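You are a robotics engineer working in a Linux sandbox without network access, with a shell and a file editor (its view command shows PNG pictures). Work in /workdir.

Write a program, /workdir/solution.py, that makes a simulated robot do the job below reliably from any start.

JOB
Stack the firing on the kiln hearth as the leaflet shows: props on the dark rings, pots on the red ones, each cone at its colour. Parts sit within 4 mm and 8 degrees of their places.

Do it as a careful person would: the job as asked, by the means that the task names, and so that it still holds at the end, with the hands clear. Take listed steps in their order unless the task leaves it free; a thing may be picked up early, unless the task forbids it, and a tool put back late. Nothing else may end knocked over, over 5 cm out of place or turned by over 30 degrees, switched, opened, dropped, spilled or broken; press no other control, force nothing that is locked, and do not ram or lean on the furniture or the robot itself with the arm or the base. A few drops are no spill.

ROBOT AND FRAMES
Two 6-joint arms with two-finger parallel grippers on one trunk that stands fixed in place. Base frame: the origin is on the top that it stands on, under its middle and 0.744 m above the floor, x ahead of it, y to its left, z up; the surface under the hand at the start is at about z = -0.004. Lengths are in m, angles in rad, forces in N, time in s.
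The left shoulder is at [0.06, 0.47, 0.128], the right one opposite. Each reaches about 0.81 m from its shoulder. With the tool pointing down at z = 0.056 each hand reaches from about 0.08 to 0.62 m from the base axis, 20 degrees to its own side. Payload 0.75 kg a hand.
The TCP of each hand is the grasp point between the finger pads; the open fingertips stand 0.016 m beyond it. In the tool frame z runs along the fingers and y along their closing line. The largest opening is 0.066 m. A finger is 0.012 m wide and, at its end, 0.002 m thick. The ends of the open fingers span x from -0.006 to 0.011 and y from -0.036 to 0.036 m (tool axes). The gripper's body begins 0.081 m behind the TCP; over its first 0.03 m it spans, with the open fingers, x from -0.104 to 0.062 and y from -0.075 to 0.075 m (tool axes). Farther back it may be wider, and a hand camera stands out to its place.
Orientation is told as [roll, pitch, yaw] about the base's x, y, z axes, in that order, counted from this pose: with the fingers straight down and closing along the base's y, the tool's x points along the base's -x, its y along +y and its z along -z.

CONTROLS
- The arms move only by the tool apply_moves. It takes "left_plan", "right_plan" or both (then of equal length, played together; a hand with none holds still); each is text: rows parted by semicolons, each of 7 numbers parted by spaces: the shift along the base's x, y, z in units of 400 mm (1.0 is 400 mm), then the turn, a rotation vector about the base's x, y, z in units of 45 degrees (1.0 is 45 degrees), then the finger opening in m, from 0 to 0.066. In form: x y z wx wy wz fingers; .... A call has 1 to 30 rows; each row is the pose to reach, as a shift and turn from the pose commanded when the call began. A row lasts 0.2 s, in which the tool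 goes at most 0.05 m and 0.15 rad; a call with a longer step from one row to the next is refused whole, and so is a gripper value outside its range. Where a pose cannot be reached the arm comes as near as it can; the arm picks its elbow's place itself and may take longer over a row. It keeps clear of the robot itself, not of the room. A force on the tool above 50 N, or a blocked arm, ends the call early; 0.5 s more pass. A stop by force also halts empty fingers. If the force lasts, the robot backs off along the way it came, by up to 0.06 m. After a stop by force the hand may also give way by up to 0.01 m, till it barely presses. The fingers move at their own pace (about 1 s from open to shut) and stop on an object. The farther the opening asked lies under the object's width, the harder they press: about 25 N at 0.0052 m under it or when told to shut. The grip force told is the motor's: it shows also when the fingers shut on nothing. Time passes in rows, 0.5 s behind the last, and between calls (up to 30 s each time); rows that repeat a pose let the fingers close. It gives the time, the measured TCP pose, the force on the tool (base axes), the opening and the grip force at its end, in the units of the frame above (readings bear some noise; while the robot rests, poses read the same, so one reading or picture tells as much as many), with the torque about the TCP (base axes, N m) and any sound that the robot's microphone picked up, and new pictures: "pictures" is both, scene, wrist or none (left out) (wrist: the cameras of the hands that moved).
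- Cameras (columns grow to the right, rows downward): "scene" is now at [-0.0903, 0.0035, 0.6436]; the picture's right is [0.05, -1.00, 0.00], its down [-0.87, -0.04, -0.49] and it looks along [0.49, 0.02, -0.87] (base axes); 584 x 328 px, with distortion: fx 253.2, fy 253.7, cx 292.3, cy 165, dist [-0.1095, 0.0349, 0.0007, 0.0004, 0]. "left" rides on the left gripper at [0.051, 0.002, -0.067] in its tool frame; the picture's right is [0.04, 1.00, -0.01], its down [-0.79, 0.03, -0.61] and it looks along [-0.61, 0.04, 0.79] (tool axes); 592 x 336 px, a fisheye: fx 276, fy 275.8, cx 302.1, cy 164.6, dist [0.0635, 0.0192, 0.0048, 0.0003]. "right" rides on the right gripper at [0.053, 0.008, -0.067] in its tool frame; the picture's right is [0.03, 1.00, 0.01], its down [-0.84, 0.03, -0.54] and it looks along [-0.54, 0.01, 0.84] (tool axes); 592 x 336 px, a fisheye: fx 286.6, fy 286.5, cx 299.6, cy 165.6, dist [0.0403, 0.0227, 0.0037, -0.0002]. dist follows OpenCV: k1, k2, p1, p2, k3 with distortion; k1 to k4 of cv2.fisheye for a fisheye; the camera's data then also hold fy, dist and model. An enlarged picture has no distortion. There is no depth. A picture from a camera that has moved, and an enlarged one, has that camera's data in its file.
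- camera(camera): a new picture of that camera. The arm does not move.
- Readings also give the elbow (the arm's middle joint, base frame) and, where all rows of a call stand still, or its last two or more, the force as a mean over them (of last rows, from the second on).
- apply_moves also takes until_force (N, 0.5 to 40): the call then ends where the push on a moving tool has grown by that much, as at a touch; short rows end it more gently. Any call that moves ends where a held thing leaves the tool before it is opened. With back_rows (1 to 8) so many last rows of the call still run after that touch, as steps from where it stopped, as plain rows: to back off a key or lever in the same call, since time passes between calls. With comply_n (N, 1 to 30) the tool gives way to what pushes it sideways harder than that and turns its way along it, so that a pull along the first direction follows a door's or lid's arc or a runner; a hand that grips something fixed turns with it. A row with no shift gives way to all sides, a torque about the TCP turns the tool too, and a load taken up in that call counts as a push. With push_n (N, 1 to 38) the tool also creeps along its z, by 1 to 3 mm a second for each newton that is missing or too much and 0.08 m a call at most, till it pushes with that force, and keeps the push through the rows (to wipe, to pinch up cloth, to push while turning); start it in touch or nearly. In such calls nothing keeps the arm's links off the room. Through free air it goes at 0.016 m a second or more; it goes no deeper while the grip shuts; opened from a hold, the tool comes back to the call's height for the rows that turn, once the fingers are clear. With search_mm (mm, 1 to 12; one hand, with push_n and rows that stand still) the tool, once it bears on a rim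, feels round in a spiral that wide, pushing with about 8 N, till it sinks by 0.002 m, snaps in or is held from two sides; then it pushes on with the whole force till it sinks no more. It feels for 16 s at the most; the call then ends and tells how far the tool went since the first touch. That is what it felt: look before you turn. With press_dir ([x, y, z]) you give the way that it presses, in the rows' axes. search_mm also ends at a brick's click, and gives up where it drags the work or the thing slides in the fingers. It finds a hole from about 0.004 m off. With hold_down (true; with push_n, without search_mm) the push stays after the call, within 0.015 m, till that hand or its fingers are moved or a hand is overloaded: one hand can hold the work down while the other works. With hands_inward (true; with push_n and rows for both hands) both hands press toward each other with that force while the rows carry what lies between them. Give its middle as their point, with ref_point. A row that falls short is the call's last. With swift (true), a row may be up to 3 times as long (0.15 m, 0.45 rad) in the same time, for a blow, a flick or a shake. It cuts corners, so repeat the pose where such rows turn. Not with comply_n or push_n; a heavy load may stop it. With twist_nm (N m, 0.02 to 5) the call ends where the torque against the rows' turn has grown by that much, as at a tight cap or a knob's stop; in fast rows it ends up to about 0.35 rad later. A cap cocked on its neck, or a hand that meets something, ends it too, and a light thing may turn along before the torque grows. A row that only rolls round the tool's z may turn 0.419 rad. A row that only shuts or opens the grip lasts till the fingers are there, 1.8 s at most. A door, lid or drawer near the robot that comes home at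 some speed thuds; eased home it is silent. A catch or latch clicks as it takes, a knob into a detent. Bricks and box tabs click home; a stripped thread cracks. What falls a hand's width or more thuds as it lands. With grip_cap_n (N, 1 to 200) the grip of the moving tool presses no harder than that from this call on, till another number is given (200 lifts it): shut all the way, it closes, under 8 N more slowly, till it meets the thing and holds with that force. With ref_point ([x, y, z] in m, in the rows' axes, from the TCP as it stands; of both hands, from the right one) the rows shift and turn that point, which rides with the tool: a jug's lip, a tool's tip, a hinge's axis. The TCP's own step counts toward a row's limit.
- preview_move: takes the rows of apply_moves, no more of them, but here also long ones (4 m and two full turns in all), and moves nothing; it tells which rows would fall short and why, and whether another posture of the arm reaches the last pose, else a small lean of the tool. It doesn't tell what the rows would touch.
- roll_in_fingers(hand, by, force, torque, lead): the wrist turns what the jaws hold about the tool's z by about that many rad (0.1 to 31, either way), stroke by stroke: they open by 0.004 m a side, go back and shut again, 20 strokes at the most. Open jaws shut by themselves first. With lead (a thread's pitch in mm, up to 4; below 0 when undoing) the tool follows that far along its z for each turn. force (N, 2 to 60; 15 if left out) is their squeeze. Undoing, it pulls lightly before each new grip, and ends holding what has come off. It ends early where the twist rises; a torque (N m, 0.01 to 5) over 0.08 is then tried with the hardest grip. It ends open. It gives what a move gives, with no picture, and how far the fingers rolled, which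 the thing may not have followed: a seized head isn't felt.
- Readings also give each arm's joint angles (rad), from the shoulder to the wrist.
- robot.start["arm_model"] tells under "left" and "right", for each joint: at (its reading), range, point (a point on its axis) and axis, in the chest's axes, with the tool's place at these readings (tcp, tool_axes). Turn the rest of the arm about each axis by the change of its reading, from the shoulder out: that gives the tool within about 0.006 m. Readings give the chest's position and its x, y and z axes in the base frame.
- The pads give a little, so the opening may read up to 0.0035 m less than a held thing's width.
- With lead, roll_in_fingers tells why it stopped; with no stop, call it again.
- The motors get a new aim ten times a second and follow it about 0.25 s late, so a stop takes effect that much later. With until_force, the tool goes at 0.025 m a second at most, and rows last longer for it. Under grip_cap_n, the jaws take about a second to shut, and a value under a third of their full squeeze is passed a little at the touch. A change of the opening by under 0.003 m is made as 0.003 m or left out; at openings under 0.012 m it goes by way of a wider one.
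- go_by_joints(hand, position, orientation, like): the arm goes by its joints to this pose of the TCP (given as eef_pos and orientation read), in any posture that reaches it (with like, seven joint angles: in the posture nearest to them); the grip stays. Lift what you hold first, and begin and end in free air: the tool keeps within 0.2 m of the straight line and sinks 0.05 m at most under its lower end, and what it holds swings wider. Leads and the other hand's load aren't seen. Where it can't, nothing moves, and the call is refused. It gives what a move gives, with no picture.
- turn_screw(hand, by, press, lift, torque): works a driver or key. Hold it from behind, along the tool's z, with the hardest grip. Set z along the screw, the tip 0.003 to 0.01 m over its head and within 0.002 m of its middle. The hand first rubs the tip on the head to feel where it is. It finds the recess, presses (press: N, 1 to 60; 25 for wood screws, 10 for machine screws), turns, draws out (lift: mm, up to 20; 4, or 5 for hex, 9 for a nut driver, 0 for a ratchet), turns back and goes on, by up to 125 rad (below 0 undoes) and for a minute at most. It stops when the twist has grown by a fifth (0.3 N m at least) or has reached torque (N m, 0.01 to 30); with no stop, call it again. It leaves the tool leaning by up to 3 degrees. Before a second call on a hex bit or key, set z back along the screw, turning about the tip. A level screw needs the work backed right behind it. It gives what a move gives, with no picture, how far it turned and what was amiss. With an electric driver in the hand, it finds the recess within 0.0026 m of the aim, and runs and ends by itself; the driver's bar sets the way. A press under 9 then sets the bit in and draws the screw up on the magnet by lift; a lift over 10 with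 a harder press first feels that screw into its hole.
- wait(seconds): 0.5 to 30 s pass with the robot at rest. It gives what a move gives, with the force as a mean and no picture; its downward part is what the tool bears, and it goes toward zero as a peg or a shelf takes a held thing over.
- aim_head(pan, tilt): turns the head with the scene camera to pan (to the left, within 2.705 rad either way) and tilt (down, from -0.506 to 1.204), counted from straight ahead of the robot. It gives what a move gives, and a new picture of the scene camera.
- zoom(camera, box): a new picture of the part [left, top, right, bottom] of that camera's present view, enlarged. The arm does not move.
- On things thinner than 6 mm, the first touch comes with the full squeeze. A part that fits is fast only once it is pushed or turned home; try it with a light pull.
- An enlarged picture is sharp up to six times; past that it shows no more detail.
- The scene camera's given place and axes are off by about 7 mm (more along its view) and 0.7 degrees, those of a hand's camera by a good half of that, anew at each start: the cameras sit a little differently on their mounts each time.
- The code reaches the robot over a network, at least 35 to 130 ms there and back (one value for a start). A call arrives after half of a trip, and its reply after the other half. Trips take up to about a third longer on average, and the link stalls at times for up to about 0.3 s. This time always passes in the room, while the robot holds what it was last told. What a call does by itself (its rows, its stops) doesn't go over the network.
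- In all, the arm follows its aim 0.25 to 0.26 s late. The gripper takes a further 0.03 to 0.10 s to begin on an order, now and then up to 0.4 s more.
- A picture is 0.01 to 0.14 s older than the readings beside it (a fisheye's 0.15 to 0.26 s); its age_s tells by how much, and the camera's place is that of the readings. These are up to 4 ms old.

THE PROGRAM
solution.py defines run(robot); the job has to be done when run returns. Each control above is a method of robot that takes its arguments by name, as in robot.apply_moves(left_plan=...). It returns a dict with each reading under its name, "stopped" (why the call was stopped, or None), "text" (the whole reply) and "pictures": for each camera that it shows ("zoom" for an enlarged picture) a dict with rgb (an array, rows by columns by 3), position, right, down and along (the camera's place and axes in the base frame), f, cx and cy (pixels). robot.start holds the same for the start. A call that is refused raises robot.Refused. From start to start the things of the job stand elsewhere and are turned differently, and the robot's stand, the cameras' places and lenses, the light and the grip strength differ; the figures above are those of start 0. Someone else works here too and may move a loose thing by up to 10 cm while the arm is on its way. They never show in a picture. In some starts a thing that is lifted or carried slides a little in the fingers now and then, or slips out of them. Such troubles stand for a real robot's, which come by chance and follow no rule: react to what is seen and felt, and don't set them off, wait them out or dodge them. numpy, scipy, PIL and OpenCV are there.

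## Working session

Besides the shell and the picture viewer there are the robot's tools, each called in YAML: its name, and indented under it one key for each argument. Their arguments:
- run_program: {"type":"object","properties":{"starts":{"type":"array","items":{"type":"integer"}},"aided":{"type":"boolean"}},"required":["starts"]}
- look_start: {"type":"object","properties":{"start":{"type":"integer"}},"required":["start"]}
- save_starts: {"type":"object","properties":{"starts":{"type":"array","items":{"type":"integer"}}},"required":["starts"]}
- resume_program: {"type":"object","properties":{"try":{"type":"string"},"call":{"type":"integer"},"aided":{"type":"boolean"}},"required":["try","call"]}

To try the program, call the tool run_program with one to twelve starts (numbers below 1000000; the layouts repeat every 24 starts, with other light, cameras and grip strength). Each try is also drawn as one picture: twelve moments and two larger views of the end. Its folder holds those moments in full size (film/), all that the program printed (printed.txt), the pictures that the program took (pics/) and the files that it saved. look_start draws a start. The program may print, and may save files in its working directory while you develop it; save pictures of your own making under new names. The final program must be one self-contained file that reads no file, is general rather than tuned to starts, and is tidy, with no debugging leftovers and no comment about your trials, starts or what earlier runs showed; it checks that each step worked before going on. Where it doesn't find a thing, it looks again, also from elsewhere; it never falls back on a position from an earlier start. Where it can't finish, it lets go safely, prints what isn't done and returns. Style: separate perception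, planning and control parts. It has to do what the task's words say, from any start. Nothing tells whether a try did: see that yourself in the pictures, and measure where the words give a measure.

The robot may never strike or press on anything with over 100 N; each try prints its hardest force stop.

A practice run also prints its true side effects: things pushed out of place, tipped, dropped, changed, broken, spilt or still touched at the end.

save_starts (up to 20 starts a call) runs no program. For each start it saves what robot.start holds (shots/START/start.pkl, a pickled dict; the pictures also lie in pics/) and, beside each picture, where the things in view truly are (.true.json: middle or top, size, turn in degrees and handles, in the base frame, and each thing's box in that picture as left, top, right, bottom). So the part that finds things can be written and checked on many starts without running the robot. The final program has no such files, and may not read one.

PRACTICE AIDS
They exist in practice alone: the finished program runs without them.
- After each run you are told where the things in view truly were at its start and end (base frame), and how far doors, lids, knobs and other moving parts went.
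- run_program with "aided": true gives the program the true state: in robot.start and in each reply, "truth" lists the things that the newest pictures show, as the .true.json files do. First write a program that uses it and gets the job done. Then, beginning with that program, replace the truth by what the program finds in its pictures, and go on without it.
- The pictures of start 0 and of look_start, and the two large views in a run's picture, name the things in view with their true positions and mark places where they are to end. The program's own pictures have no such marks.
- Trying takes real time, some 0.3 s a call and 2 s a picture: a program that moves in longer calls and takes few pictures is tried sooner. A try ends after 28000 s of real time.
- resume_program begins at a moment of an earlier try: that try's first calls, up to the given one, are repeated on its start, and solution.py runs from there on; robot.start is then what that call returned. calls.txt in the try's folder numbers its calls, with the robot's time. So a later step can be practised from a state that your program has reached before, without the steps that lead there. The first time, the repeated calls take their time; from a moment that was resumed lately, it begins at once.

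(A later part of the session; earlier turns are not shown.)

```bash
cd /workdir && cat src/00_head.py src/10_shapes.py src/11_parts.py src/12_kinds.py src/13_robot.py
```

```text
"""Stack a firing on the kiln hearth as its leaflet shows."""

from contextlib import suppress
from dataclasses import dataclass, replace
from functools import partial
from itertools import cycle, permutations, product

import cv2
import numpy as np
from scipy.optimize import least_squares, linear_sum_assignment
from scipy.sparse.csgraph import dijkstra
from scipy.spatial import ConvexHull
from scipy.spatial.transform import Rotation

MM = 0.001
DEG = np.pi / 180
UP = np.array([0.0, 0.0, 1.0])


# ======================================================================================
# Geometry: poses are 4 x 4 matrices, lengths are in metres
# ======================================================================================

def pose(position=(0, 0, 0), rotation=np.eye(3)):
    position = np.asarray(position, float)
    matrix = np.zeros(np.broadcast_shapes(position.shape[:-1], rotation.shape[:-2]) + (4, 4))
    matrix[..., :3, :3], matrix[..., :3, 3], matrix[..., 3, 3] = rotation, position, 1
    return matrix


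def about(axis, angle):
    """Rotation matrices about the x, y or z axis, for one angle or for many."""
    i, j = (axis + 1) % 3, (axis + 2) % 3
    matrix = np.zeros(np.shape(angle) + (3, 3))
    matrix[..., axis, axis] = 1
    matrix[..., i, i] = matrix[..., j, j] = np.cos(angle)
    matrix[..., j, i], matrix[..., i, j] = np.sin(angle), -np.sin(angle)
    return matrix


rot_x, rot_y, rot_z = (partial(about, axis) for axis in range(3))


def turn(rotation_vector):
    return cv2.Rodrigues(np.array(rotation_vector, float))[0]


def turn_of(rotation):
    return Rotation.from_matrix(rotation).as_rotvec()


def upright(x, y, z, yaw=0.0):
    return pose((x, y, z), rot_z(yaw))


def yaw_of(matrix):
    return np.arctan2(matrix[1, 0], matrix[0, 0])


def tilt_of(matrix):
    return np.arccos(np.clip(matrix[2, 2], -1, 1))


def all_round(count):
    """So many angles, spread evenly over a full turn."""
    return np.arange(count) * 2 * np.pi / count


def inverse(matrix):
    return np.linalg.inv(matrix)


def apply(matrix, points):
    return np.asarray(points) @ matrix[:3, :3].T + matrix[:3, 3]


def apply_each(matrices, points):
    """The same points under each of many poses."""
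    return points @ matrices[:, :3, :3].swapaxes(1, 2) + matrices[:, None, :3, 3]


def shifted(matrix, offset):
    return pose(offset) @ matrix


def nudged(matrix, step):
    """The pose shifted by step[:3] and turned about its own origin by step[3:6]."""
    return pose(matrix[:3, 3] + step[:3], turn(step[3:6]) @ matrix[:3, :3])


def step_between(start, end):
    """The step with which nudged() leads from one pose to the other."""
    rotation = end[..., :3, :3] @ start[..., :3, :3].swapaxes(-1, -2)
    return np.concatenate([end[..., :3, 3] - start[..., :3, 3], turn_of(rotation)], -1)


def length(vectors):
    return np.linalg.norm(vectors, axis=-1)


def unit(vectors):
    return vectors / np.maximum(length(vectors), 1e-12)[..., None]
# ======================================================================================
# Shapes: what the things look like (drawn in millimetres at their nominal size)
# ======================================================================================

class Shape:
    """A polygon mesh, with sample points on every edge that a camera may see."""

    def __init__(self, faces, marks=(), plain=(), scale=1.0, spacing=2.0):
        """faces: convex polygons, anticlockwise from outside; plain: polygons whose edges
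        are not looked for; marks: (closed path, outward normal, line width or 0 for a border)."""
        size = scale * MM
        polygons = [np.array(p, float) for p in list(faces) + list(plain)]
        self.triangles = size * np.array(
            [[p[0], p[i], p[i + 1]] for p in polygons for i in range(1, len(p) - 1)])
        sides = np.cross(self.triangles[:, 1] - self.triangles[:, 0],
                         self.triangles[:, 2] - self.triangles[:, 0])
        self.skin = scatter(self.triangles, length(sides), 300)
        self.triangles = self.triangles[length(sides) > 1e-10]
        corners = self.triangles.reshape(-1, 3)
        hull = ConvexHull(corners)
        self.hull, self.planes = corners[hull.vertices], np.unique(hull.equations.round(5), axis=0)
        self.middle = (corners.min(0) + corners.max(0)) / 2
        self.half = np.ptp(corners, axis=0) / 2
        self.extent = length(corners - self.middle).max()
        self.radius = length(corners[:, :2]).max()
        self.height = corners[:, 2].max()
        rows = []
        for a, b, first, second, crease, width in self._edges(polygons[:len(faces)], marks):
            count = max(1, round(length(b - a) / spacing))
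            rows += [np.r_[(a + (b - a) * (i + 0.5) / count) * size, unit(b - a),
                           first, second, crease, width * size] for i in range(count)]
        rows = np.array(rows).reshape(-1, 14)
        self.points, self.tangents = rows[:, 0:3], rows[:, 3:6]
        self.normals = rows[:, 6:12].reshape(-1, 2, 3)
        self.crease, self.widths = rows[:, 12] > 0, rows[:, 13]

    @staticmethod
    def _edges(faces, marks):
        shared = {}
        for face in faces:
            following = np.roll(face, -1, 0)
            normal = unit(np.cross(face, following).sum(0))
            for a, b in zip(face, following):
                if length(b - a) > 1e-6:
                    key = frozenset((tuple(np.round(a, 5)), tuple(np.round(b, 5))))
                    shared.setdefault(key, (a, b, []))[2].append(normal)
        for a, b, normals in shared.values():
            sharp = normals[0] @ normals[-1] < np.cos(50 * DEG)
            yield a, b, normals[0], normals[-1], sharp, 0.0
        for path, normal, width in marks:
            for a, b, n in zip(path, np.roll(path, -1, 0), np.broadcast_to(normal, path.shape)):
                yield a, b, n, n, True, width

    def outline(self, eye):
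        """Indices of the edge samples that face an eye, given in the shape's frame."""
        facing = np.einsum('nkj,nj->nk', self.normals, eye - self.points) > 0
        return np.flatnonzero(np.where(self.crease, facing.any(1), facing[:, 0] != facing[:, 1]))

    def sides(self):
        """The outward normal of each side that the shape can rest on, the likeliest first."""
        centre, normals = self.skin.mean(0), self.planes[:, :3]
        heights = -normals @ centre - self.planes[:, 3]
        order = heights.argsort()
        return normals[order][self.distance(centre + normals * heights[:, None])[order] < 0.5 * MM]

    def resting(self, rotations, point):
        """Poses in which the shape, turned as given, has its middle over a point and touches its level."""
        places = point[:2] - (rotations @ self.middle)[:, :2]
        return pose(np.c_[places, point[2] - (rotations[:, 2] @ self.hull.T).min(1)], rotations)

    def distance(self, points):
        """About how far points, given in the shape's frame, lie outside its hull."""
        return (points @ self.planes[:, :3].T + self.planes[:, 3]).max(-1)


def scatter(triangles, areas, count):
    """Points spread evenly over triangles."""
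    steps = np.arange(count) + 0.5
    a, b, c = np.moveaxis(triangles[np.searchsorted(np.cumsum(areas) / areas.sum(), steps / count)], 1, 0)
    outward, sideways = np.sqrt(steps * 0.7549 % 1)[:, None], (steps * 0.5698 % 1)[:, None]
    return a + outward * (b - a + sideways * (c - b))


def circle(radius, z, x=0.0, y=0.0, count=28):
    angles = all_round(count)
    return np.c_[x + radius * np.cos(angles), y + radius * np.sin(angles), np.full(count, z)]


def trapezium(depth, back, front, z, x=0.0, y=0.0):
    """Four corners, 'back' wide at the low end of x and 'front' wide at the high end."""
    return np.array([[x - depth / 2, y - back / 2, z], [x + depth / 2, y - front / 2, z],
                     [x + depth / 2, y + front / 2, z], [x - depth / 2, y + back / 2, z]])


def rectangle(size_x, size_y, z, x=0.0, y=0.0):
    return trapezium(size_x, size_y, size_y, z, x, y)


def walls(lower, upper):
    return list(np.stack([lower, np.roll(lower, -1, 0), np.roll(upper, -1, 0), upper], 1))


def block(lower, upper):
    return walls(lower, upper) + [lower[::-1], upper]


def lathe(profile):
    rings = [circle(radius, z) for radius, z in profile]
    return [face for lower, upper in zip(rings, rings[1:]) for face in walls(lower, upper)]


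def pierced(outer, holes, axis):
    """A level four-cornered face cut into convex pieces around a row of holes along an axis."""
    outer, holes = np.roll(outer, -axis, 0), [np.roll(hole, -axis, 0) for hole in holes]
    low = [outer[0]] + [corner for hole in holes for corner in hole[[0, 1]]] + [outer[1]]
    high = [outer[3]] + [corner for hole in holes for corner in hole[[3, 2]]] + [outer[2]]
    pieces = [[low[i], low[i + 1], high[i + 1], high[i]] for i in range(0, len(low), 2)]
    for row, order in ((low, 1), (high, -1)):
        rim = np.array(row)
        rim[:, 1 - axis] = row[0][1 - axis]
        pieces += [[rim[i], rim[i + 1], row[i + 1], row[i]][::order] for i in range(len(row) - 1)]
    return pieces
# The hearth and the shelves have x toward their single dark ring.
PROP_SPOTS = [(-102, 44), (-102, -44), (102, 0)]
CUP_SPOTS = [(-38, 36), (38, 36), (-38, -36), (38, -36)]
VASE_SPOTS = [(-63, 0), (63, 0)]
JAR_SPOT, HOLDER_SPOT = (74.3, 0), (-80.2, 0)
SOCKET_SPOTS = [(0, 34), (0, 0), (0, -34)]
HEARTH_TOP, SHELF_TOP, HOLDER_TOP, SOCKET_FLOOR, TAB_X = 45, 9, 13, 7.3, 13.65
LEDGE_SPOTS = list(product((-30, -5, 20), (-45, 45), [SHELF_TOP]))
SHORT_PROP, TALL_PROP, JAR_TOP, LID_PLUG, CONE_FOOT = 50, 66, 38, 7, 16.2
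PAINT = 1.6
LEAFLET_LEAN = 30 * DEG


def rings(spots, radius, z):
    return [(circle(radius, z, x, y, 40), UP, PAINT) for x, y in spots]


def hearth_shape(scale):
    rim, top = rectangle(290.8, 170.6, HEARTH_TOP - 0.5), rectangle(289.8, 169.6, HEARTH_TOP)
    marks = rings(PROP_SPOTS, 14.6, HEARTH_TOP) + rings(CUP_SPOTS, 23, HEARTH_TOP)
    faces = walls(rim - 8 * UP, rim) + walls(rim, top) + [top]
    return Shape(faces, marks, block(rectangle(298, 178, 0), rim - 8 * UP), scale, 6)


def shelf_shape(marks, scale):
    top = rectangle(238.7, 124.6, SHELF_TOP)
    slots = [rectangle(24.2, 44, SHELF_TOP, x) for x in (-27, 27)]
    inside = pierced(top, slots, 0) + [face for slot in slots for face in walls(slot, slot * [1, 1, 0])]
    borders = [(path, UP, 0) for path in slots + [top]]
    return Shape(block(top * [1, 1, 0], top)[:-1], marks + borders, inside, scale, 5)


def beige_shelf_shape(scale):
    return shelf_shape(rings(PROP_SPOTS, 14.6, SHELF_TOP) + rings(VASE_SPOTS, 20, SHELF_TOP), scale)


def grey_shelf_shape(scale):
    frame = (rectangle(40.3, 110, SHELF_TOP, *HOLDER_SPOT), UP, PAINT)
    return shelf_shape(rings([JAR_SPOT], 26, SHELF_TOP) + [frame], scale)


def prop_shape(height):
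    return lambda scale: Shape(lathe([(0, 0), (13, 0.5), (13, height - 0.9), (5.8, height), (5.8, 1)]),
                               scale=scale)


def pot_shape(foot, profile, hollow):
    """A pot whose glaze begins at the first point of its profile."""
    glaze = circle(profile[0][0] + 0.05, profile[0][1])
    mark = (glaze, unit(unit(glaze * [1, 1, 0]) - 0.3 * UP), 0)
    return lambda scale: Shape(lathe([(0, 0), (foot, 0)] + profile), [mark],
                               lathe(profile[-1:] + hollow), scale, 2.5)


cup_shape = pot_shape(16.1, [(18.7, 6), (21, 13.3), (22, 40), (18.5, 40), (18.3, 14)], [(13, 6), (0, 6)])
jar_shape = pot_shape(21, [(23.2, 5.6), (24.8, 10), (25, 38), (21, 38), (21, 10)], [(16, 6), (0, 6)])
vase_shape = pot_shape(14.6, [(17.5, 6.8), (18.8, 11.3), (19, 30), (11.1, 44.5), (10.3, 51.4), (13, 56),
                              (11.3, 58), (7, 48)], [(7, 8), (0, 8)])


def lid_shape(scale):
    return Shape(lathe([(0, LID_PLUG), (25, LID_PLUG), (25, 10), (7, 14), (8.2, 22), (6, 27), (0, 27)]),
                 plain=lathe([(0, 0), (19, 0), (19, LID_PLUG)]), scale=scale)


def holder_shape(scale):
    top = rectangle(36, 106, HOLDER_TOP)
    mouths, floors = ([trapezium(19.6, 21.6, 14.7, z, *spot) for spot in SOCKET_SPOTS[::-1]]
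                      for z in (HOLDER_TOP, SOCKET_FLOOR))
    tabs = [rectangle(5.2, 16.1, HOLDER_TOP, TAB_X, y) for _, y in SOCKET_SPOTS]
    borders = [(path, UP, 0) for path in [top] + mouths + floors + tabs]
    return Shape(block(top * [1, 1, 0], top)[:-1], borders, pierced(top, mouths, 1), scale)


def cone_shape(scale):
    def triangle(back, front, half, z):
        return np.array([[back, -half, z], [front, 0, z], [back, half, z]])

    foot = block(trapezium(18, 20, 13, 1.8), trapezium(18, 20, 13, CONE_FOOT))
    spike = block(triangle(-7.5, 8, 8.55, CONE_FOOT), triangle(5, 8.55, 2.05, 60))
    chamfer = block(trapezium(14.4, 15.6, 10, 0), trapezium(18, 20, 13, 1.8))
    return Shape(foot + spike, plain=chamfer, scale=scale, spacing=1.2)


def leaflet_shape(width):
    """The leaflet's board, which leans back toward its own +y."""
    slope = np.array([0, np.sin(LEAFLET_LEAN), np.cos(LEAFLET_LEAN)])
    face = np.array([[side * width / 2, 0, 0] + rise * slope
                     for side, rise in ((-1, 0), (1, 0), (1, 330), (-1, 330))])
    return Shape([], [(face, np.cross([1, 0, 0], slope), 0)], block(face + [0, 80, 0], face), spacing=4)
@dataclass(frozen=True, eq=False)
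class Kind:
    """A sort of thing.

    colour: its colour features less those of the hearth's white top. grip: how high above its foot the
    fingertips take it, and how wide it is there along its x, in millimetres."""
    name: str
    build: object
    colour: tuple = (0, 0, 0)
    grip: tuple = None
    count: int = 1
    round: bool = False


HEARTH, LEAFLET, ROBOT = Kind('hearth', hearth_shape), Kind('leaflet', leaflet_shape), Kind('robot', None)
SHORT = Kind('short prop', prop_shape(SHORT_PROP), (-0.66, 0.15, 0.25), (30, 26), 3, True)
TALL = Kind('tall prop', prop_shape(TALL_PROP), (-0.87, -0.02, -0.14), (42, 26), 3, True)
CUP = Kind('cup', cup_shape, (-0.91, -0.16, -0.35), (22, 43), 4, True)
VASE = Kind('vase', vase_shape, (-0.68, -0.18, 0.0), (21, 38), 2, True)
JAR = Kind('jar', jar_shape, (-0.98, 0.37, 0.19), (20, 50), 1, True)
LID = Kind('lid', lid_shape, (-0.42, 0.37, 0.22), (16, 16), 1, True)
BEIGE = Kind('beige shelf', beige_shelf_shape, (-0.27, 0.14, 0.27), (0.5, 30))
GREY = Kind('grey shelf', grey_shelf_shape, (-0.49, -0.03, -0.13), (0.5, 30))
HOLDER = Kind('cone holder', holder_shape, (-0.33, 0.16, 0.14), (6, 36))
CONES = (Kind('orange cone', cone_shape, (-0.68, 0.37, 0.52), (11, 18)),
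         Kind('purple cone', cone_shape, (-0.77, 0.19, -0.34), (11, 18)),
         Kind('yellow cone', cone_shape, (-0.53, 0.07, 0.56), (11, 18)))
PROPS, SHELVES = (SHORT, TALL), (BEIGE, GREY)
SMALL_KINDS = (CUP, VASE, JAR, LID, TALL, SHORT, HOLDER) + CONES


@dataclass(eq=False)
class Seat:
    """The place for one part, in millimetres in the frame of its base: another seat, or the hearth."""
    kind: Kind
    offset: tuple
    base: object = None
    tries: int = 0


def leaflet_steps():
    """The seats of each step of the leaflet, in its order."""
    def seats(kind, spots, z, base=None):
        return [Seat(kind, (*spot, z), base) for spot in spots]

    beige = Seat(BEIGE, (0, 0, HEARTH_TOP + SHORT_PROP))
    grey = Seat(GREY, (0, 0, HEARTH_TOP + SHORT_PROP + SHELF_TOP + TALL_PROP))
    jar, holder = Seat(JAR, (*JAR_SPOT, SHELF_TOP), grey), Seat(HOLDER, (*HOLDER_SPOT, SHELF_TOP), grey)
    return [seats(SHORT, PROP_SPOTS, HEARTH_TOP), seats(CUP, CUP_SPOTS, HEARTH_TOP), [beige],
            seats(TALL, PROP_SPOTS, SHELF_TOP, beige), seats(VASE, VASE_SPOTS, SHELF_TOP, beige), [grey],
            [jar], [holder], [Seat(LID, (0, 0, JAR_TOP - LID_PLUG), jar)],
            [Seat(kind, (*spot, SOCKET_FLOOR), holder) for kind, spot in zip(CONES, SOCKET_SPOTS)]]


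@dataclass(eq=False)
class Thing:
    """One thing, with the middle of its foot as its origin; score tells how well it was seen."""
    kind: Kind
    shape: Shape
    pose: np.ndarray
    score: float = 0.0

    @property
    def middle(self):
        return apply(self.pose, self.shape.middle)

    @property
    def corners(self):
        return apply(self.pose, self.shape.hull)

    @property
    def fallen(self):
        return tilt_of(self.pose) > 15 * DEG

    def moved(self, step):
        """A copy shifted by step[:3] and turned about its middle by step[3:]."""
        return replace(self, pose=nudged(pose(self.middle), step) @ pose(-self.middle) @ self.pose)
# ======================================================================================
# The robot's own build
# ======================================================================================

UPPER_ARM, FOREARM, WRIST_TO_TCP = np.array([0.05955, 0, 0.3]), 0.3, 0.1997
JOINTS_LOW = np.array([-2.2, -1.3, 0.5, -2.6, 0.3, -2.98])
JOINTS_HIGH = np.array([2.2, 1.17, 2.85, 2.6, 2.14, 2.98])
LEVERS = np.array([0.5, 0.5, 0.36, 0.2, 0.2, 0.05])
WIDEST = 0.066
PINCH = np.array([3.4, 0, 15.5]) * MM


class Linkage:
    """An arm's kinematics; offsets are the true joint angles less those that are read."""

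    def __init__(self, shoulder, offsets=0.0):
        self.shoulder, self.offsets = shoulder, offsets

    def links(self, angles):
        """The poses of the forearm (at the elbow) and of the hand."""
        q = np.moveaxis(angles + self.offsets, -1, 0)
        upper = rot_z(q[0]) @ rot_y(q[1])
        forearm = self.shoulder @ pose(upper @ UPPER_ARM, upper @ rot_y(q[2]))
        wrist = pose(FOREARM * UP, rot_z(q[3]) @ rot_y(q[4]) @ rot_z(q[5]))
        return forearm, forearm @ wrist @ pose(WRIST_TO_TCP * UP)

    def hand(self, angles):
        return self.links(angles)[1]

    def angles(self, hand):
        """The joint angles for poses of the hand; out of reach the elbow is straight."""
        local = inverse(self.shoulder) @ hand @ pose(-WRIST_TO_TCP * UP)
        x, y, z = np.moveaxis(local[..., :3, 3], -1, 0)
        upper, crook = length(UPPER_ARM), np.arctan2(UPPER_ARM[0], UPPER_ARM[2])
        bend = np.arccos(np.clip((x * x + y * y + z * z - upper ** 2 - FOREARM ** 2) / (2 * upper * FOREARM), -1, 1))
        slant = np.arctan2(np.hypot(x, y), z) - np.arctan2(FOREARM * np.sin(bend), upper + FOREARM * np.cos(bend))
        wrist = (rot_z(np.arctan2(y, x)) @ rot_y(slant + bend)).swapaxes(-1, -2) @ local[..., :3, :3]
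        return np.stack([np.arctan2(y, x), slant - crook, bend + crook,
                         np.arctan2(wrist[..., 1, 2], wrist[..., 0, 2]), np.arccos(np.clip(wrist[..., 2, 2], -1, 1)),
                         np.arctan2(wrist[..., 2, 1], -wrist[..., 2, 0])], -1) - self.offsets


def leeway(angles):
    """How far the joint that is nearest to its limit is from it."""
    return np.minimum(angles - JOINTS_LOW, JOINTS_HIGH - angles).min(-1)


def pointing(yaw, lean):
    """The hand's rotation with its fingers down, then leant to point toward a yaw."""
    return rot_z(yaw) @ rot_y(np.pi - np.asarray(lean))


def finger_sections(side, grown=0.0):
    """Cross sections of one shut finger in the tool frame, from its tip to the gripper's body."""
    table = [(15.5, -1.5, 8.4, -0.1, 1.45), (-22, -15.2, 15.8, 3.7, 18.1), (-32, -19, 25, 4.7, 25),
             (-50, -26, 28, 6.5, 34), (-81, -26, 24, 9, 42)]
    return [rectangle(x1 - x0 + 2 * grown, y1 - y0 + 2 * grown, z + grown, (x0 + x1) / 2, side * (y0 + y1) / 2)
            for z, x0, x1, y0, y1 in table]


def finger_tip_shape(side):
    tip, root = finger_sections(side)[:2]
    shape = Shape(walls(root, tip) + [tip], spacing=1)
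    shape.crease[:] = False
    return shape


def finger_shape(side):
    sections = finger_sections(side, 0.6)
    return Shape([], plain=[face for upper, lower in zip(sections, sections[1:]) for face in block(lower, upper)])


def finger_points(side):
    """Points along the edges and the back of one shut finger."""
    sections = np.array(finger_sections(side))
    rails = np.concatenate([sections, (sections + np.roll(sections, 1, 1))[:, 1::2] / 2], 1)
    return MM * np.concatenate([np.linspace(lower, upper, count, endpoint=False).reshape(-1, 3)
                                for lower, upper, count in zip(rails, rails[1:], (4, 1, 2, 2))])


def balls(low, high, radius=12.0):
    """Balls (x, y, z, radius) that fill a box."""
    low, high = np.array(low) + 0.75 * radius, np.array(high) - 0.75 * radius
    axes = [np.linspace(a, b, 2 + int((b - a) / (1.8 * radius))) for a, b in zip(low, high)]
    return MM * np.array([centre + (radius,) for centre in product(*axes)])


def fixture(lower, upper):
    return Thing(ROBOT, Shape([], plain=block(lower, upper)), pose())


SIDES = (-1, 1)
FINGER_TIPS, FINGERS = [finger_tip_shape(side) for side in SIDES], [finger_shape(side) for side in SIDES]
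FINGER_POINTS = [finger_points(side) for side in SIDES]
HAND_BALLS = np.concatenate([balls((-36, -75, -125), (36, 75, -81)), balls((-104, -24, -160), (-36, 24, -81), 15),
                             balls((36, -13, -105), (65, 19, -54)), balls((-36, -42, -225), (36, 42, -125), 30)])
FOREARM_BALLS = MM * np.array([(0, 0, z, 42) for z in range(0, 301, 50)])
ROBOT_BODY = [fixture(circle(58, 0), circle(58, 25)), fixture(rectangle(72, 72, 25), rectangle(72, 72, 82)),
              fixture(rectangle(44, 40, 82, -2), rectangle(100, 40, 380, -110))]
ROBOT_BODY += [fixture(*(circle(radius, z, 55, side * 470) for z in (5, top)))
               for side in SIDES for radius, top in ((100, 30), (80, 160))]
BASE_PLATES = [fixture(*(rectangle(310, 210, z, 13, side * 470) for z in (-2, 5))) for side in SIDES]


def fingers_at(hand, opening):
    return [Thing(ROBOT, shape, hand @ pose((0, side * opening / 2, 0))) for side, shape in zip(SIDES, FINGERS)]
```

```bash
cd /workdir && cat src/20_vision.py src/21_finding.py
```

```text
# ======================================================================================
# Perception: pictures, and shapes fitted to their edges
# ======================================================================================

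COLOUR_MIX, BLACK_LEVEL = np.float32([[0.3, 1, 0.5], [0.55, -1, 0.5], [0.15, 0, -1]]), 14


def colour_features(rgb):
    """Log brightness and two colour differences, which shadows hardly change."""
    return np.log(np.asarray(rgb, np.float32) + BLACK_LEVEL) @ COLOUR_MIX


def rgb_of(features):
    return np.exp(features @ inverse(COLOUR_MIX)) - BLACK_LEVEL


class View:
    """A picture without distortion, and the pose of its camera (x right, y down, z ahead)."""

    def __init__(self, rgb, focal, centre, camera):
        self.rgb, self.focal, self.centre, self.camera = rgb, focal, np.array(centre), camera
        self.size = np.array(rgb.shape[1::-1])
        self.features = colour_features(rgb)
        self.smooth = cv2.GaussianBlur(rgb.astype(np.float32), (0, 0), 0.7)
        self.edge_maps = {}

    def edges(self, shrink):
        if shrink not in self.edge_maps:
            self.edge_maps[shrink] = EdgeMap(self.features, shrink)
        return self.edge_maps[shrink]

    def pixels(self, local):
        """Where points, given in the camera's frame, appear."""
        return local[..., :2] / np.maximum(local[..., 2:], 1e-4) * self.focal + self.centre

    def project(self, points):
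        return self.pixels(apply(inverse(self.camera), points))

    def contains(self, pixels, border=2):
        return ((pixels >= border) & (pixels <= self.size - 1 - border)).all(-1)

    def on_level(self, pixels, z):
        """The points at a height that pixels show."""
        rays = (pixels - self.centre) / self.focal @ self.camera[:3, :2].T + self.camera[:3, 2]
        return self.camera[:3, 3] + rays * (z - self.camera[2, 3]) / rays[..., 2:]

    def sample(self, pixels):
        grid = np.float32(pixels).reshape(len(pixels), -1, 2)
        values = cv2.remap(self.smooth, grid, None, cv2.INTER_LINEAR, borderMode=cv2.BORDER_REPLICATE)
        return values.reshape(pixels.shape[:-1] + (3,))


def hidden(points, shape, placement, slack=0.8 * MM):
    """Which points lie behind a shape; points and placement are in the camera's frame."""
    result = np.zeros(len(points), bool)
    middle = apply(placement, shape.middle)
    near = np.flatnonzero(length(np.cross(unit(points), middle)) < 1.1 * shape.extent)
    if len(near) == 0:
        return result
    a, b, c = np.moveaxis(apply(placement, shape.triangles), 1, 0)
    normals = np.cross(b - a, c - a)
    offsets = (normals * a).sum(1)
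    front = offsets < 0
    a, b, c, normals, offsets = a[front], b[front], c[front], normals[front], offsets[front]
    rays = points[near] * (1 - slack / length(points[near]))[:, None]
    inside = rays @ normals.T < offsets
    for start, end in ((a, b), (b, c), (c, a)):
        inside &= rays @ np.cross(start, end).T <= 0
    result[near] = inside.any(1)
    return result


class Outline:
    """The edge samples of a shape that a view should show, and where it does show them."""

    def __init__(self, view, shape, placement, screens=(), limit=320):
        """placement, and the (shape, placement) pairs in screens, are in the camera's frame."""
        chosen = shape.outline(inverse(placement)[:3, 3])
        everything = max(len(chosen), 1)
        local = apply(placement, shape.points[chosen])
        chosen = chosen[(local[:, 2] > 0.01) & view.contains(view.pixels(local))]
        in_frame = len(chosen) / everything
        if len(chosen) > limit:
            chosen = chosen[np.linspace(0, len(chosen) - 1, limit).astype(int)]
        chosen = chosen[~hidden(apply(placement, shape.points[chosen]), shape, placement)]
        unscreened = max(len(chosen), 1)
        for screen in screens:
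            chosen = chosen[~hidden(apply(placement, shape.points[chosen]), *screen)]
        self.view, self.points = view, shape.points[chosen]
        self.exposure = in_frame * len(chosen) / unscreened
        local = apply(placement, self.points)
        self.expected = view.pixels(local)
        tangents = shape.tangents[chosen]
        self.along = unit(view.pixels(apply(placement, self.points + 0.1 * MM * tangents)) - self.expected)
        self.across = self.along[:, ::-1] * [1, -1]
        breadth = np.cross(tangents, shape.normals[chosen, 0]) * shape.widths[chosen, None]
        beside = view.pixels(apply(placement, self.points + breadth)) - self.expected
        self.widths = np.abs((beside * self.across).sum(1))
        self.seen, self.weights = self.expected, np.zeros(len(chosen))

    def match(self, reach):
        """Look for each sample's edge or line up to so many pixels to either side."""
        if len(self.points) == 0:
            return self
        step = 0.5 if reach < 8 else 1.0
        is_line = self.widths > 0
        gaps = np.round(np.where(is_line, np.maximum(1.6, 0.9 * self.widths), 1.0) / step).astype(int)
        span = int(reach / step) + 1
        offsets = np.arange(-span - gaps.max(), span + gaps.max() + 1) * step
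        middle = self.expected[:, None] + offsets[:, None] * self.across[:, None]
        profile = sum(self.view.sample(middle + side * self.along[:, None]) for side in (-1.5, 0, 1.5)) / 3
        rows = np.arange(len(profile))[:, None]
        columns = np.arange(2 * span + 1) + gaps.max()
        here, before, after = (profile[rows, columns + side * gaps[:, None]] for side in (0, -1, 1))
        level = here.mean(1, keepdims=True) + BLACK_LEVEL
        border = length((after - before) / level @ COLOUR_MIX)
        ridge = length((after + before - 2 * here) / level @ COLOUR_MIX) / 2 - 0.3 * border
        strength = np.where(is_line[:, None], ridge, border)
        left, peak, right = strength[:, :-2], strength[:, 1:-1], strength[:, 2:]
        places = offsets[columns][1:-1]
        merit = np.sqrt(np.clip(peak, 0, 0.4)) * np.exp(-0.7 * (places / reach) ** 2)
        merit *= (peak >= left) & (peak > right)
        best = (rows[:, 0], merit.argmax(1))
        bend = np.minimum(left[best] - 2 * peak[best] + right[best], -1e-6)
        found = places[best[1]] + step * np.clip(0.5 * (left[best] - right[best]) / bend, -1, 1)
        self.seen = self.expected + found[:, None] * self.across
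        self.weights = np.clip((peak[best] - 0.025) / 0.06, 0, 1) * (merit[best] > 0)
        return self

    def leap(self, reach):
        """Look for the outline as a whole, up to so many pixels away."""
        if self.exposure > 0.4 and len(self.points) > 20:
            scores, shifts = self.view.edges(3).slide(self, reach)
            self.seen = self.expected + shifts[np.unravel_index(scores.argmax(), scores.shape)]
            self.weights[:] = np.clip(np.linalg.eigvalsh(np.cov(self.expected.T))[0] / 100, 0, 1)
        return self

    def misses(self, placement):
        """How far, in pixels, each sample lies from its edge at a placement."""
        return ((self.view.pixels(apply(placement, self.points)) - self.seen) * self.across).sum(1)

    def support(self, placement, tolerance=1.5):
        """The share of the samples that lie on an edge; edges that all run one way do not make up for the rest."""
        if len(self.points) < 12:
            return 0.0
        hits = (np.abs(self.misses(placement)) < tolerance) * np.minimum(2 * self.weights, 1)
        facing = (self.across @ rot_z(all_round(12) / 2)[:, :2, 0].T) ** 2
        return float(min(hits.mean(), np.min((hits @ facing + 2) / (facing.sum(0) + 2)) + 0.15))


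def adjust(outlines, placements, values, spread, softness, rounds=3):
    """Robust least squares for values, whose prior is zero with the given spread.

    placements(values) gives one placement for each outline."""
    values, spread = np.array(values, float), np.asarray(spread, float)
    weights = np.concatenate([outline.weights for outline in outlines])

    def misses(trial):
        return np.concatenate([o.misses(p) for o, p in zip(outlines, placements(trial))])

    for _ in range(rounds):
        now = misses(values)
        slopes = np.stack([(misses(values + 1e-3 * row) - now) / 1e-3 for row in np.diag(spread)], 1)
        trust = weights / (1 + (now / softness) ** 2) ** 2 / (2 * softness) ** 2
        curvature = slopes.T @ (slopes * trust[:, None]) + np.eye(len(values))
        values -= spread * np.linalg.solve(curvature, slopes.T @ (trust * now) + values / spread)
    return values


def fit(targets, placements, spread, reaches):
    """Fit values so that shapes lie on the edges in views; targets holds (view, shape, screens)."""
    values = np.zeros(len(spread))
    for reach in reaches:
        outlines = [Outline(view, shape, placement, screens).match(reach)
                    for (view, shape, screens), placement in zip(targets, placements(values))]
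        values = adjust(outlines, placements, values, spread, max(0.4 * reach, 0.8))
    return values


def merge(views, camera, focal, low, high):
    """Join views taken from one place into that of a camera turned as given."""
    size = tuple(np.round((np.array(high) - low) * focal).astype(int))
    centre = -np.array(low) * focal
    lens = np.array([[focal, 0, centre[0]], [0, focal, centre[1]], [0, 0, 1]])
    total, share = np.zeros(size[::-1] + (3,), np.float32), np.zeros(size[::-1], np.float32)
    for view in views:
        own = np.array([[view.focal, 0, view.centre[0]], [0, view.focal, view.centre[1]], [0, 0, 1]])
        warp = lens @ camera[:3, :3].T @ view.camera[:3, :3] @ inverse(own)
        ramps = [np.minimum(np.arange(n), np.arange(n)[::-1]) for n in view.size[::-1]]
        weight = cv2.warpPerspective(np.float32(np.outer(*ramps)), warp, size)
        total += weight[..., None] * cv2.warpPerspective(view.rgb, warp, size, flags=cv2.INTER_CUBIC,
                                                         borderMode=cv2.BORDER_REPLICATE)
        share += weight
    return View(np.uint8(total / np.maximum(share, 1e-6)[..., None] + 0.5), focal, centre, camera)


class EdgeMap:
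    """A shrunken view's edge strength by direction, for sliding outlines over it."""

    DIRECTIONS = 12

    def __init__(self, features, shrink):
        self.shrink = shrink
        small = cv2.resize(features, None, fx=1 / shrink, fy=1 / shrink, interpolation=cv2.INTER_AREA)
        small = cv2.GaussianBlur(small, (0, 0), 0.6)
        dx, dy = (cv2.Scharr(small, cv2.CV_32F, *order, scale=1 / 16) for order in ((1, 0), (0, 1)))
        xx, xy, yy = (np.einsum('ijk,ijk->ij', a, b) for a, b in ((dx, dx), (dx, dy), (dy, dy)))
        maps = []
        for angle in np.arange(self.DIRECTIONS) * np.pi / self.DIRECTIONS:
            c, s = float(np.cos(angle)), float(np.sin(angle))
            across = c * c * xx + 2 * c * s * xy + s * s * yy
            strength = np.maximum(np.sqrt(np.abs(across)) - 2.5 * np.sqrt(np.abs(xx + yy - across)) - 0.01, 0)
            strength = cv2.dilate(strength / (strength + 0.07), np.ones((3, 3)))
            maps.append(np.uint8(255 * cv2.GaussianBlur(strength, (0, 0), 0.7)))
        self.maps = np.array(maps)

    def slide(self, outline, reach):
        """The outline's score for every shift up to reach pixels, and those shifts."""
        span = int(np.ceil(reach / self.shrink))
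        steps = np.arange(-span, span + 1) * self.shrink
        scores = np.zeros((len(steps), len(steps)), np.float32)
        angles = np.arctan2(outline.across[:, 1], outline.across[:, 0])
        directions = np.round(angles * self.DIRECTIONS / np.pi).astype(int) % self.DIRECTIONS
        corners = np.round((outline.expected + 0.5) / self.shrink - 0.5).astype(int) - span
        for direction, (u, v) in zip(directions, corners):
            patch = self.maps[direction, max(v, 0):v + len(steps), max(u, 0):u + len(steps)]
            scores[max(-v, 0):, max(-u, 0):][:patch.shape[0], :patch.shape[1]] += patch
        return scores / 255 / max(len(corners), 20), np.dstack(np.meshgrid(steps, steps))
COLOUR_SPREAD, MOTTLING = np.float32([0.5, 0.075, 0.12]), np.float32([0.28, 0.07, 0.11])
LOOKING_DOWN = np.array([[0.0, -1, 0], [-1, 0, 0], [0, 0, -1]])
FOUND, LIKELY, SURE = 0.6, 0.75, 0.88
USUAL_SLIP = np.array([4 * MM, MM, 5 * MM, 3 * DEG, 10 * DEG, 3 * DEG])


def resemblance(differences, spread):
    return np.exp(-0.5 * ((differences / spread) ** 2).sum(-1))


def credit(thing):
    """A find's score, less something for a fallen one, which had many more ways to fit by chance."""
    return thing.score - 0.06 * tilt_of(thing.pose) * thing.fallen


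def best(things):
    return max(things, key=credit)


def overlap(first, second):
    """Whether two finds claim the same room."""
    return any(a.shape.distance(apply(inverse(a.pose) @ b.pose, [b.shape.middle, 7 * MM * UP])).min() < 5 * MM
               for a, b in ((first, second), (second, first)))


def on_open_table(points):
    """Which points lie over the table, between the arms or ahead of them."""
    x, y = points[..., 0], np.abs(points[..., 1])
    return (x > -0.12) & (x < 0.75) & (y < 0.64) & ((x > 0.13) | (y < 0.36))


@dataclass
class Floor:
    """A surface on which parts may rest; covers tells which points lie over it."""
    level: float
    covers: object


def top_of(thing):
    def covers(points):
        return (np.abs(apply(inverse(thing.pose), points)[..., :2]) < thing.shape.half[:2]).all(-1)

    return Floor(thing.corners[:, 2].max(), covers)


def standing(kind, shape, point, z):
    """Guesses at a thing that stands upright at a point, one for each way it may be turned."""
    count = 1 if kind.round else int(14 + 350 * shape.radius)
    return [Thing(kind, shape, upright(*point[:2], z, yaw)) for yaw in all_round(count)]


def lying(kind, shape, point, z):
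    """Guesses at a thing that has fallen over at a point: a list for each side that it may lie on."""
    downs, guesses = [-UP], []
    for down in shape.sides():
        down = np.array([length(down[:2]), 0, down[2]]) if kind.round else down
        if (np.array(downs) @ down).max() < np.cos(5 * DEG):
            downs.append(down)
            side = rot_y(np.arccos(-down[2])) @ rot_z(-np.arctan2(down[1], down[0]))
            poses = shape.resting(rot_z(all_round(24)) @ side, np.r_[point[:2], z])
            guesses.append([Thing(kind, shape, guess) for guess in poses])
    return guesses


class Finder:
    """Finds things in one view. white is that camera's colour of the hearth's top, and
    screens are the things that may stand in the way."""

    def __init__(self, view, white=None, screens=()):
        self.view, self.white, self.to_camera = view, white, inverse(view.camera)
        self.screens = [(thing.shape, self.to_camera @ thing.pose) for thing in screens]

    def density(self, thing):
        """Pixels per metre at a thing."""
        return self.view.focal / max(apply(self.to_camera, thing.middle)[2], 0.03)

    def outline(self, thing, limit=320):
        return Outline(self.view, thing.shape, self.to_camera @ thing.pose, self.screens, limit)

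    def colour(self, thing):
        """The median colour features of what shows of a thing, or None."""
        placement = self.to_camera @ thing.pose
        points = apply(placement, thing.shape.skin)
        points = points[(points[:, 2] > 0.01) & self.view.contains(self.view.pixels(points))]
        for screen in [(thing.shape, placement), *self.screens]:
            points = points[~hidden(points, *screen)]
        u, v = np.round(self.view.pixels(points)).astype(int).T
        return np.median(self.view.features[v, u], 0) if len(points) >= 4 else None

    def light(self, things):
        """This view's white, judged by known things; overexposed channels do not count."""
        pairs = [(self.colour(thing), thing.kind.colour) for thing in things]
        seen, own = np.array([pair for pair in pairs if pair[0] is not None]).swapaxes(0, 1)
        channels = np.ma.masked_where(rgb_of(seen) > 246, (seen - own) @ inverse(COLOUR_MIX))
        return np.ma.median(channels, 0).filled(np.log(300)) @ COLOUR_MIX

    def likeness(self, features, colour):
        """From 1 for the very colour down to 0 for quite another; in bright light it may be overexposed."""
        def lit(gain):
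            expected = colour_features(rgb_of(self.white + colour + (gain, 0, 0)).clip(0, 255))
            return resemblance(features - expected, spread) * np.exp(-2 * gain ** 2)

        spread = COLOUR_SPREAD * np.float32([1, 1 + abs(colour[1]), 1 + abs(colour[2])])
        return np.max([lit(gain) for gain in (0, 0.15, 0.3, 0.45)], 0)

    def scored(self, thing):
        """The thing with a score for how well its edges and its colour agree with the view."""
        tolerance = max(1.0, 0.5 * MM * self.density(thing))
        outline = self.outline(thing).match(1.5 * tolerance + 0.5)
        trust = min(1, max(3 * outline.exposure, len(outline.points) / 100))
        if self.white is not None:
            colour = self.colour(thing)
            trust = 0 if colour is None else min(trust, 3 * self.likeness(colour, thing.kind.colour))
        return replace(thing, score=trust * outline.support(self.to_camera @ thing.pose, tolerance))

    def slide(self, thing, reach, grain, free=False):
        """The thing shifted by reach at most to where its edges fit best: at its height,
        or across the line of sight if it is free."""
        density = self.density(thing)
        edges = self.view.edges(max(1.0, round(2 * grain * density) / 2))
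        scores, shifts = edges.slide(self.outline(thing, 130), reach * density)
        peak = np.unravel_index(scores.argmax(), scores.shape)
        if free:
            offset = self.view.camera[:3, :2] @ shifts[peak] / density
        else:
            anchor = thing.pose[:3, 3] if thing.kind is LEAFLET else thing.middle
            offset = self.view.on_level(self.view.project(anchor) + shifts[peak], anchor[2]) - anchor
        return replace(thing, pose=shifted(thing.pose, offset), score=scores[peak])

    def refine(self, thing, reach, depth=3 * MM, slope=0.0, shift=0.02, spin=0.2):
        """The thing fitted to the edges within reach. The other arguments tell how uncertain
        its distance, tilt, place on the level and turn about the vertical are."""
        ray = unit(thing.middle - self.view.camera[:3, 3])
        spin *= not (thing.kind.round and abs(thing.pose[2, 2]) > 0.95)

        def moved(values):
            return thing.moved(np.r_[np.r_[values[:2], 0] + values[2] * ray, values[3:]])

        reaches = np.geomspace(max(reach * self.density(thing), 3), 2, 5)
        values = fit([(self.view, thing.shape, self.screens)], lambda v: [self.to_camera @ moved(v).pose],
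                     np.maximum([shift, shift, depth, slope, slope, spin], 1e-5), reaches)
        return self.scored(moved(values))

    def near(self, guesses, reach, depth=3 * MM, slope=0.0, free=False):
        """The best match for one of several guesses at a thing, each shifted by reach at most."""
        grain = 0.7 * MM + guesses[0].shape.extent / 45
        found = sorted((self.slide(guess, reach, grain, free) for guess in guesses), key=lambda t: -t.score)
        turns = [0] if len(guesses) == 1 or free else np.array([-2, 0, 2]) / (14 + 350 * found[0].shape.radius)
        found = [best(self.slide(thing.moved([0, 0, 0, 0, 0, angle]), 4 * grain, 0.7 * grain, free)
                      for angle in turns) for thing in found[:1 + len(found) // 4][:5]]
        return best(self.refine(thing, 2.5 * grain, depth, slope) for thing in found)

    def again(self, thing, reach, depth, slope=0.0):
        """Like near(), for a thing that is most likely still where it was."""
        return best([self.refine(thing, 2 * MM, depth, slope), self.near([thing], reach, depth, slope)])

    def shelf(self, guesses, reach):
        """Like near(), for a shelf, which may lie with one end off its rack."""
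        found = self.near(guesses, reach, 8 * MM, 0.1)
        level = replace(found, pose=upright(*found.pose[:3, 3], yaw_of(found.pose)))
        tilts = [] if found.score > 0.85 else product((-0.08, 0, 0.08), repeat=2)
        return best([found] + [self.near([level.moved([0, 0, 0, x, y, 0])], 0.01, 8 * MM, 0.1) for x, y in tilts])

    def askew(self, thing, reach):
        """Like near(), for a thing that may have turned and tilted a little."""
        turns = [0] if thing.kind.round else np.arange(-4, 5) * 4 * MM / thing.shape.radius
        return self.near([thing.moved([0, 0, 0, 0, 0, angle]) for angle in turns], reach, 3 * MM, 0.1)

    def held(self, thing, hand):
        """Like again(), for a thing in a hand, which may have slid or swung between the fingertips."""
        def merit(find):
            slip = step_between(pose(), inverse(pinch) @ find.pose @ inverse(thing.pose) @ pinch)
            shown = min(len(self.outline(find).points) / max(len(self.outline(thing).points), 1), 1)
            return find.score * shown - 0.04 * min(length(slip / USUAL_SLIP), 4)

        def slipped(slide, swing=0.0, cant=0.0):
            motion = pinch @ pose(slide * MM * UP, rot_y(swing * DEG) @ rot_x(cant * DEG)) @ inverse(pinch)
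            return [replace(thing, pose=motion @ thing.pose)]

        pinch = hand @ pose(PINCH)
        finds = [self.refine(thing, 1.5 * MM, MM, 0.05)]
        if best(finds).score < 0.92:
            finds += [self.near(slipped(slide), 6 * MM, MM, 0.05, free=True) for slide in (-5, -2, 0, 3, 7)]
        if best(finds).score < 0.85:
            finds += [self.near(slipped(0, *angles), 0.015, 6 * MM, 0.15, free=True)
                      for angles in product(range(-36, 37, 9), (-9, 0, 9))]
        return max(finds, key=merit)

    def displacement(self, thing, pivot):
        """How a thing seems moved, going by its edges about a point; and how well it then fits."""
        def fitted(start):
            def motion(values):
                return nudged(pose(pivot), values) @ pose(-pivot) @ start

            reaches = np.geomspace(3 * MM * self.view.focal / length(pivot - self.view.camera[:3, 3]), 2, 5)
            values = fit([(self.view, thing.shape, self.screens)], lambda v: [self.to_camera @ motion(v) @ thing.pose],
                         [MM, MM, MM / 3, 0.002, 0.002, 0.01], reaches)
            return motion(values), self.scored(replace(thing, pose=motion(values) @ thing.pose)).score

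        slight = fitted(pose())
        if slight[1] > LIKELY or thing.kind is HEARTH:
            return slight
        great = fitted(self.near([thing], 0.01, 0).pose @ inverse(thing.pose))
        return great if great[1] > max(slight[1] + 0.15, FOUND) else slight

    def seeds(self, kind, floor, height, count):
        """Points at a height above a floor where the picture has a patch of the kind's colour
        that nothing known accounts for."""
        small = cv2.resize(self.view.features, None, fx=0.25, fy=0.25, interpolation=cv2.INTER_AREA)
        backdrop = colour_features(cv2.medianBlur(np.uint8(rgb_of(small).clip(0, 255)), 41))
        relief = cv2.morphologyEx(small[..., 0], cv2.MORPH_GRADIENT, np.ones((3, 3))).clip(0, 1)
        own = self.likeness(small, kind.colour) * (1 - resemblance(small - backdrop, MOTTLING) + 1.3 * relief)
        pixels = np.dstack(np.mgrid[:own.shape[0], :own.shape[1]][::-1]) * 4 + 1.5
        places = self.view.on_level(pixels, floor.level + height)
        own *= floor.covers(places) & (apply(self.to_camera, places)[..., 2] > 0)
        for shape, placement in self.screens:
            corners = apply(placement, shape.hull)
            if corners[:, 2].min() > 0.01 and apply(self.view.camera, corners)[:, 2].max() > floor.level + 3 * MM:
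                cv2.fillConvexPoly(own, cv2.convexHull(np.int32(self.view.pixels(corners) / 4)), 0)
        size = 6 * MM * self.view.focal / max(self.view.camera[2, 3] - floor.level, 0.1) / 4
        patches = cv2.GaussianBlur(own, (0, 0), size) - cv2.GaussianBlur(own, (0, 0), 5 * size)
        points = []
        while len(points) < count and patches.max() > 0.03:
            v, u = np.unravel_index(patches.argmax(), patches.shape)
            cv2.circle(patches, (int(u), int(v)), int(4 * size) + 1, 0, -1)
            points.append(places[v, u])
        return points


def has_stirred(thing, before, after):
    """Whether a thing's place looks different in two views from one camera pose."""
    colours = [Finder(view).colour(thing) for view in (before, after)]
    light = np.median(after.features[::4, ::4] - before.features[::4, ::4], (0, 1))
    return colours[0] is not None and length((colours[1] - colours[0] - light) / COLOUR_SPREAD) > 0.7


def find_hearth(view):
    """The hearth on a table at height zero, and the size of things against their nominal one."""
    sizes = {hearth_shape(scale): scale for scale in (0.89, 0.94, 0.99, 1.04, 1.09)}
    hearth = best(Finder(view).near(standing(HEARTH, shape, (0.36, 0), 0), 0.3, 0.03, 0.02) for shape in sizes)
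    eye = view.camera[:3, 3]
    stretch = eye[2] / (eye[2] - hearth.pose[2, 3])
    scale, position = sizes[hearth.shape] * stretch, eye + (hearth.pose[:3, 3] - eye) * stretch
    return Thing(HEARTH, hearth_shape(scale), upright(*position, yaw_of(hearth.pose)), hearth.score), scale


def find_leaflet(view, hearth):
    finder = Finder(view, screens=[hearth])
    x, y, z = hearth.pose[:3, 3]
    shapes, place = [leaflet_shape(width) for width in range(380, 490, 10)], (x + 0.2, y, z)
    for widths, reach in ((shapes[2::3], 0.2), (shapes[2::3], 0.05), (shapes, 0.02)):
        board = best(finder.slide(Thing(LEAFLET, shape, upright(*place, yaw * DEG)), reach, 3 * MM + reach / 50)
                     for shape in widths for yaw in range(-114, -65, 2))
        place = board.pose[:3, 3]
    return board


def level_camera(view, things):
    """Tilt a view's camera, and shift the things, so that they all stand on one level."""
    centre, start = things[0].middle, view.camera

    def camera(values):
        return nudged(pose(centre), [0, 0, 0, *values[:2], 0]) @ pose(-centre) @ start

    def poses(values):
        return [nudged(thing.pose, [x, y, 0, 0, 0, yaw])
                for thing, (x, y, yaw) in zip(things, values[2:].reshape(-1, 3))]

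    spread = [0.02, 0.02] + [value for thing in things for value in (0.01, 0.01, 1e-4 if thing.kind.round else 0.05)]
    values = fit([(view, thing.shape, ()) for thing in things],
                 lambda v: inverse(camera(v)) @ np.array(poses(v)), spread, (6, 4, 3, 2))
    view.camera = camera(values)
    for thing, fitted in zip(things, poses(values)):
        thing.pose = fitted


def locate_camera(view, things, screens, reach):
    """A view's true camera pose, from known things that lie up to reach (an angle) off in
    the picture, and the share of their edges that agree with it."""
    def placements(values):
        return inverse(nudged(start, values)) @ np.array([thing.pose for thing in things])

    start, spread = view.camera, [0.02] * 3 + [0.08] * 3
    for span in np.array([1, 0.6, 0.35, 0.2]) * reach * view.focal:
        outlines = [Outline(view, thing.shape, placement, screens, 100).leap(span)
                    for thing, placement in zip(things, placements(np.zeros(6)))]
        values = np.zeros(6)
        for softness in np.geomspace(span, 5, 4):
            values = adjust(outlines, placements, values, spread, softness)
        start = nudged(start, values)
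    values = fit([(view, thing.shape, screens) for thing in things], placements, spread, (8, 6, 4, 3, 2))
    outlines = [(Outline(view, thing.shape, placement, screens).match(2.5), placement)
                for thing, placement in zip(things, placements(values))]
    agreeing = sum(outline.support(placement) * len(outline.points) for outline, placement in outlines)
    return nudged(start, values), agreeing / max(sum(len(outline.points) for outline, _ in outlines), 150)


def locate_mount(view, mount, opening):
    """Where a camera truly sits on its hand, from the fingertips in its view, or None."""
    fingers = np.array([pose((0, side * opening / 2, 0)) for side in SIDES])
    edges, trials = view.edges(2), []
    for advance in np.arange(-10, 11, 2) * MM:
        camera = mount @ pose((0, 0, advance))
        for reach in (0.15, 0.06, 0.03):
            slides = [edges.slide(Outline(view, shape, placement), reach * view.focal)
                      for shape, placement in zip(FINGER_TIPS, inverse(camera) @ fingers)]
            scores = slides[0][0] + slides[1][0]
            peak = np.unravel_index(scores.argmax(), scores.shape)
            camera = camera @ pose(np.r_[-slides[0][1][peak] / view.focal * length(mount[:3, 3]), 0])
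        trials.append((scores[peak], camera))
    start = max(trials, key=lambda trial: trial[0])[1]
    values = fit([(view, shape, ()) for shape in FINGER_TIPS], lambda v: inverse(nudged(start, v)) @ fingers,
                 [5 * MM] * 3 + [0.006] * 3, (12, 10, 8, 6, 4, 3, 2))
    support = [Outline(view, shape, placement).match(2.5).support(placement)
               for shape, placement in zip(FINGER_TIPS, inverse(nudged(start, values)) @ fingers)]
    return nudged(start, values) if min(support) > 0.75 else None
```

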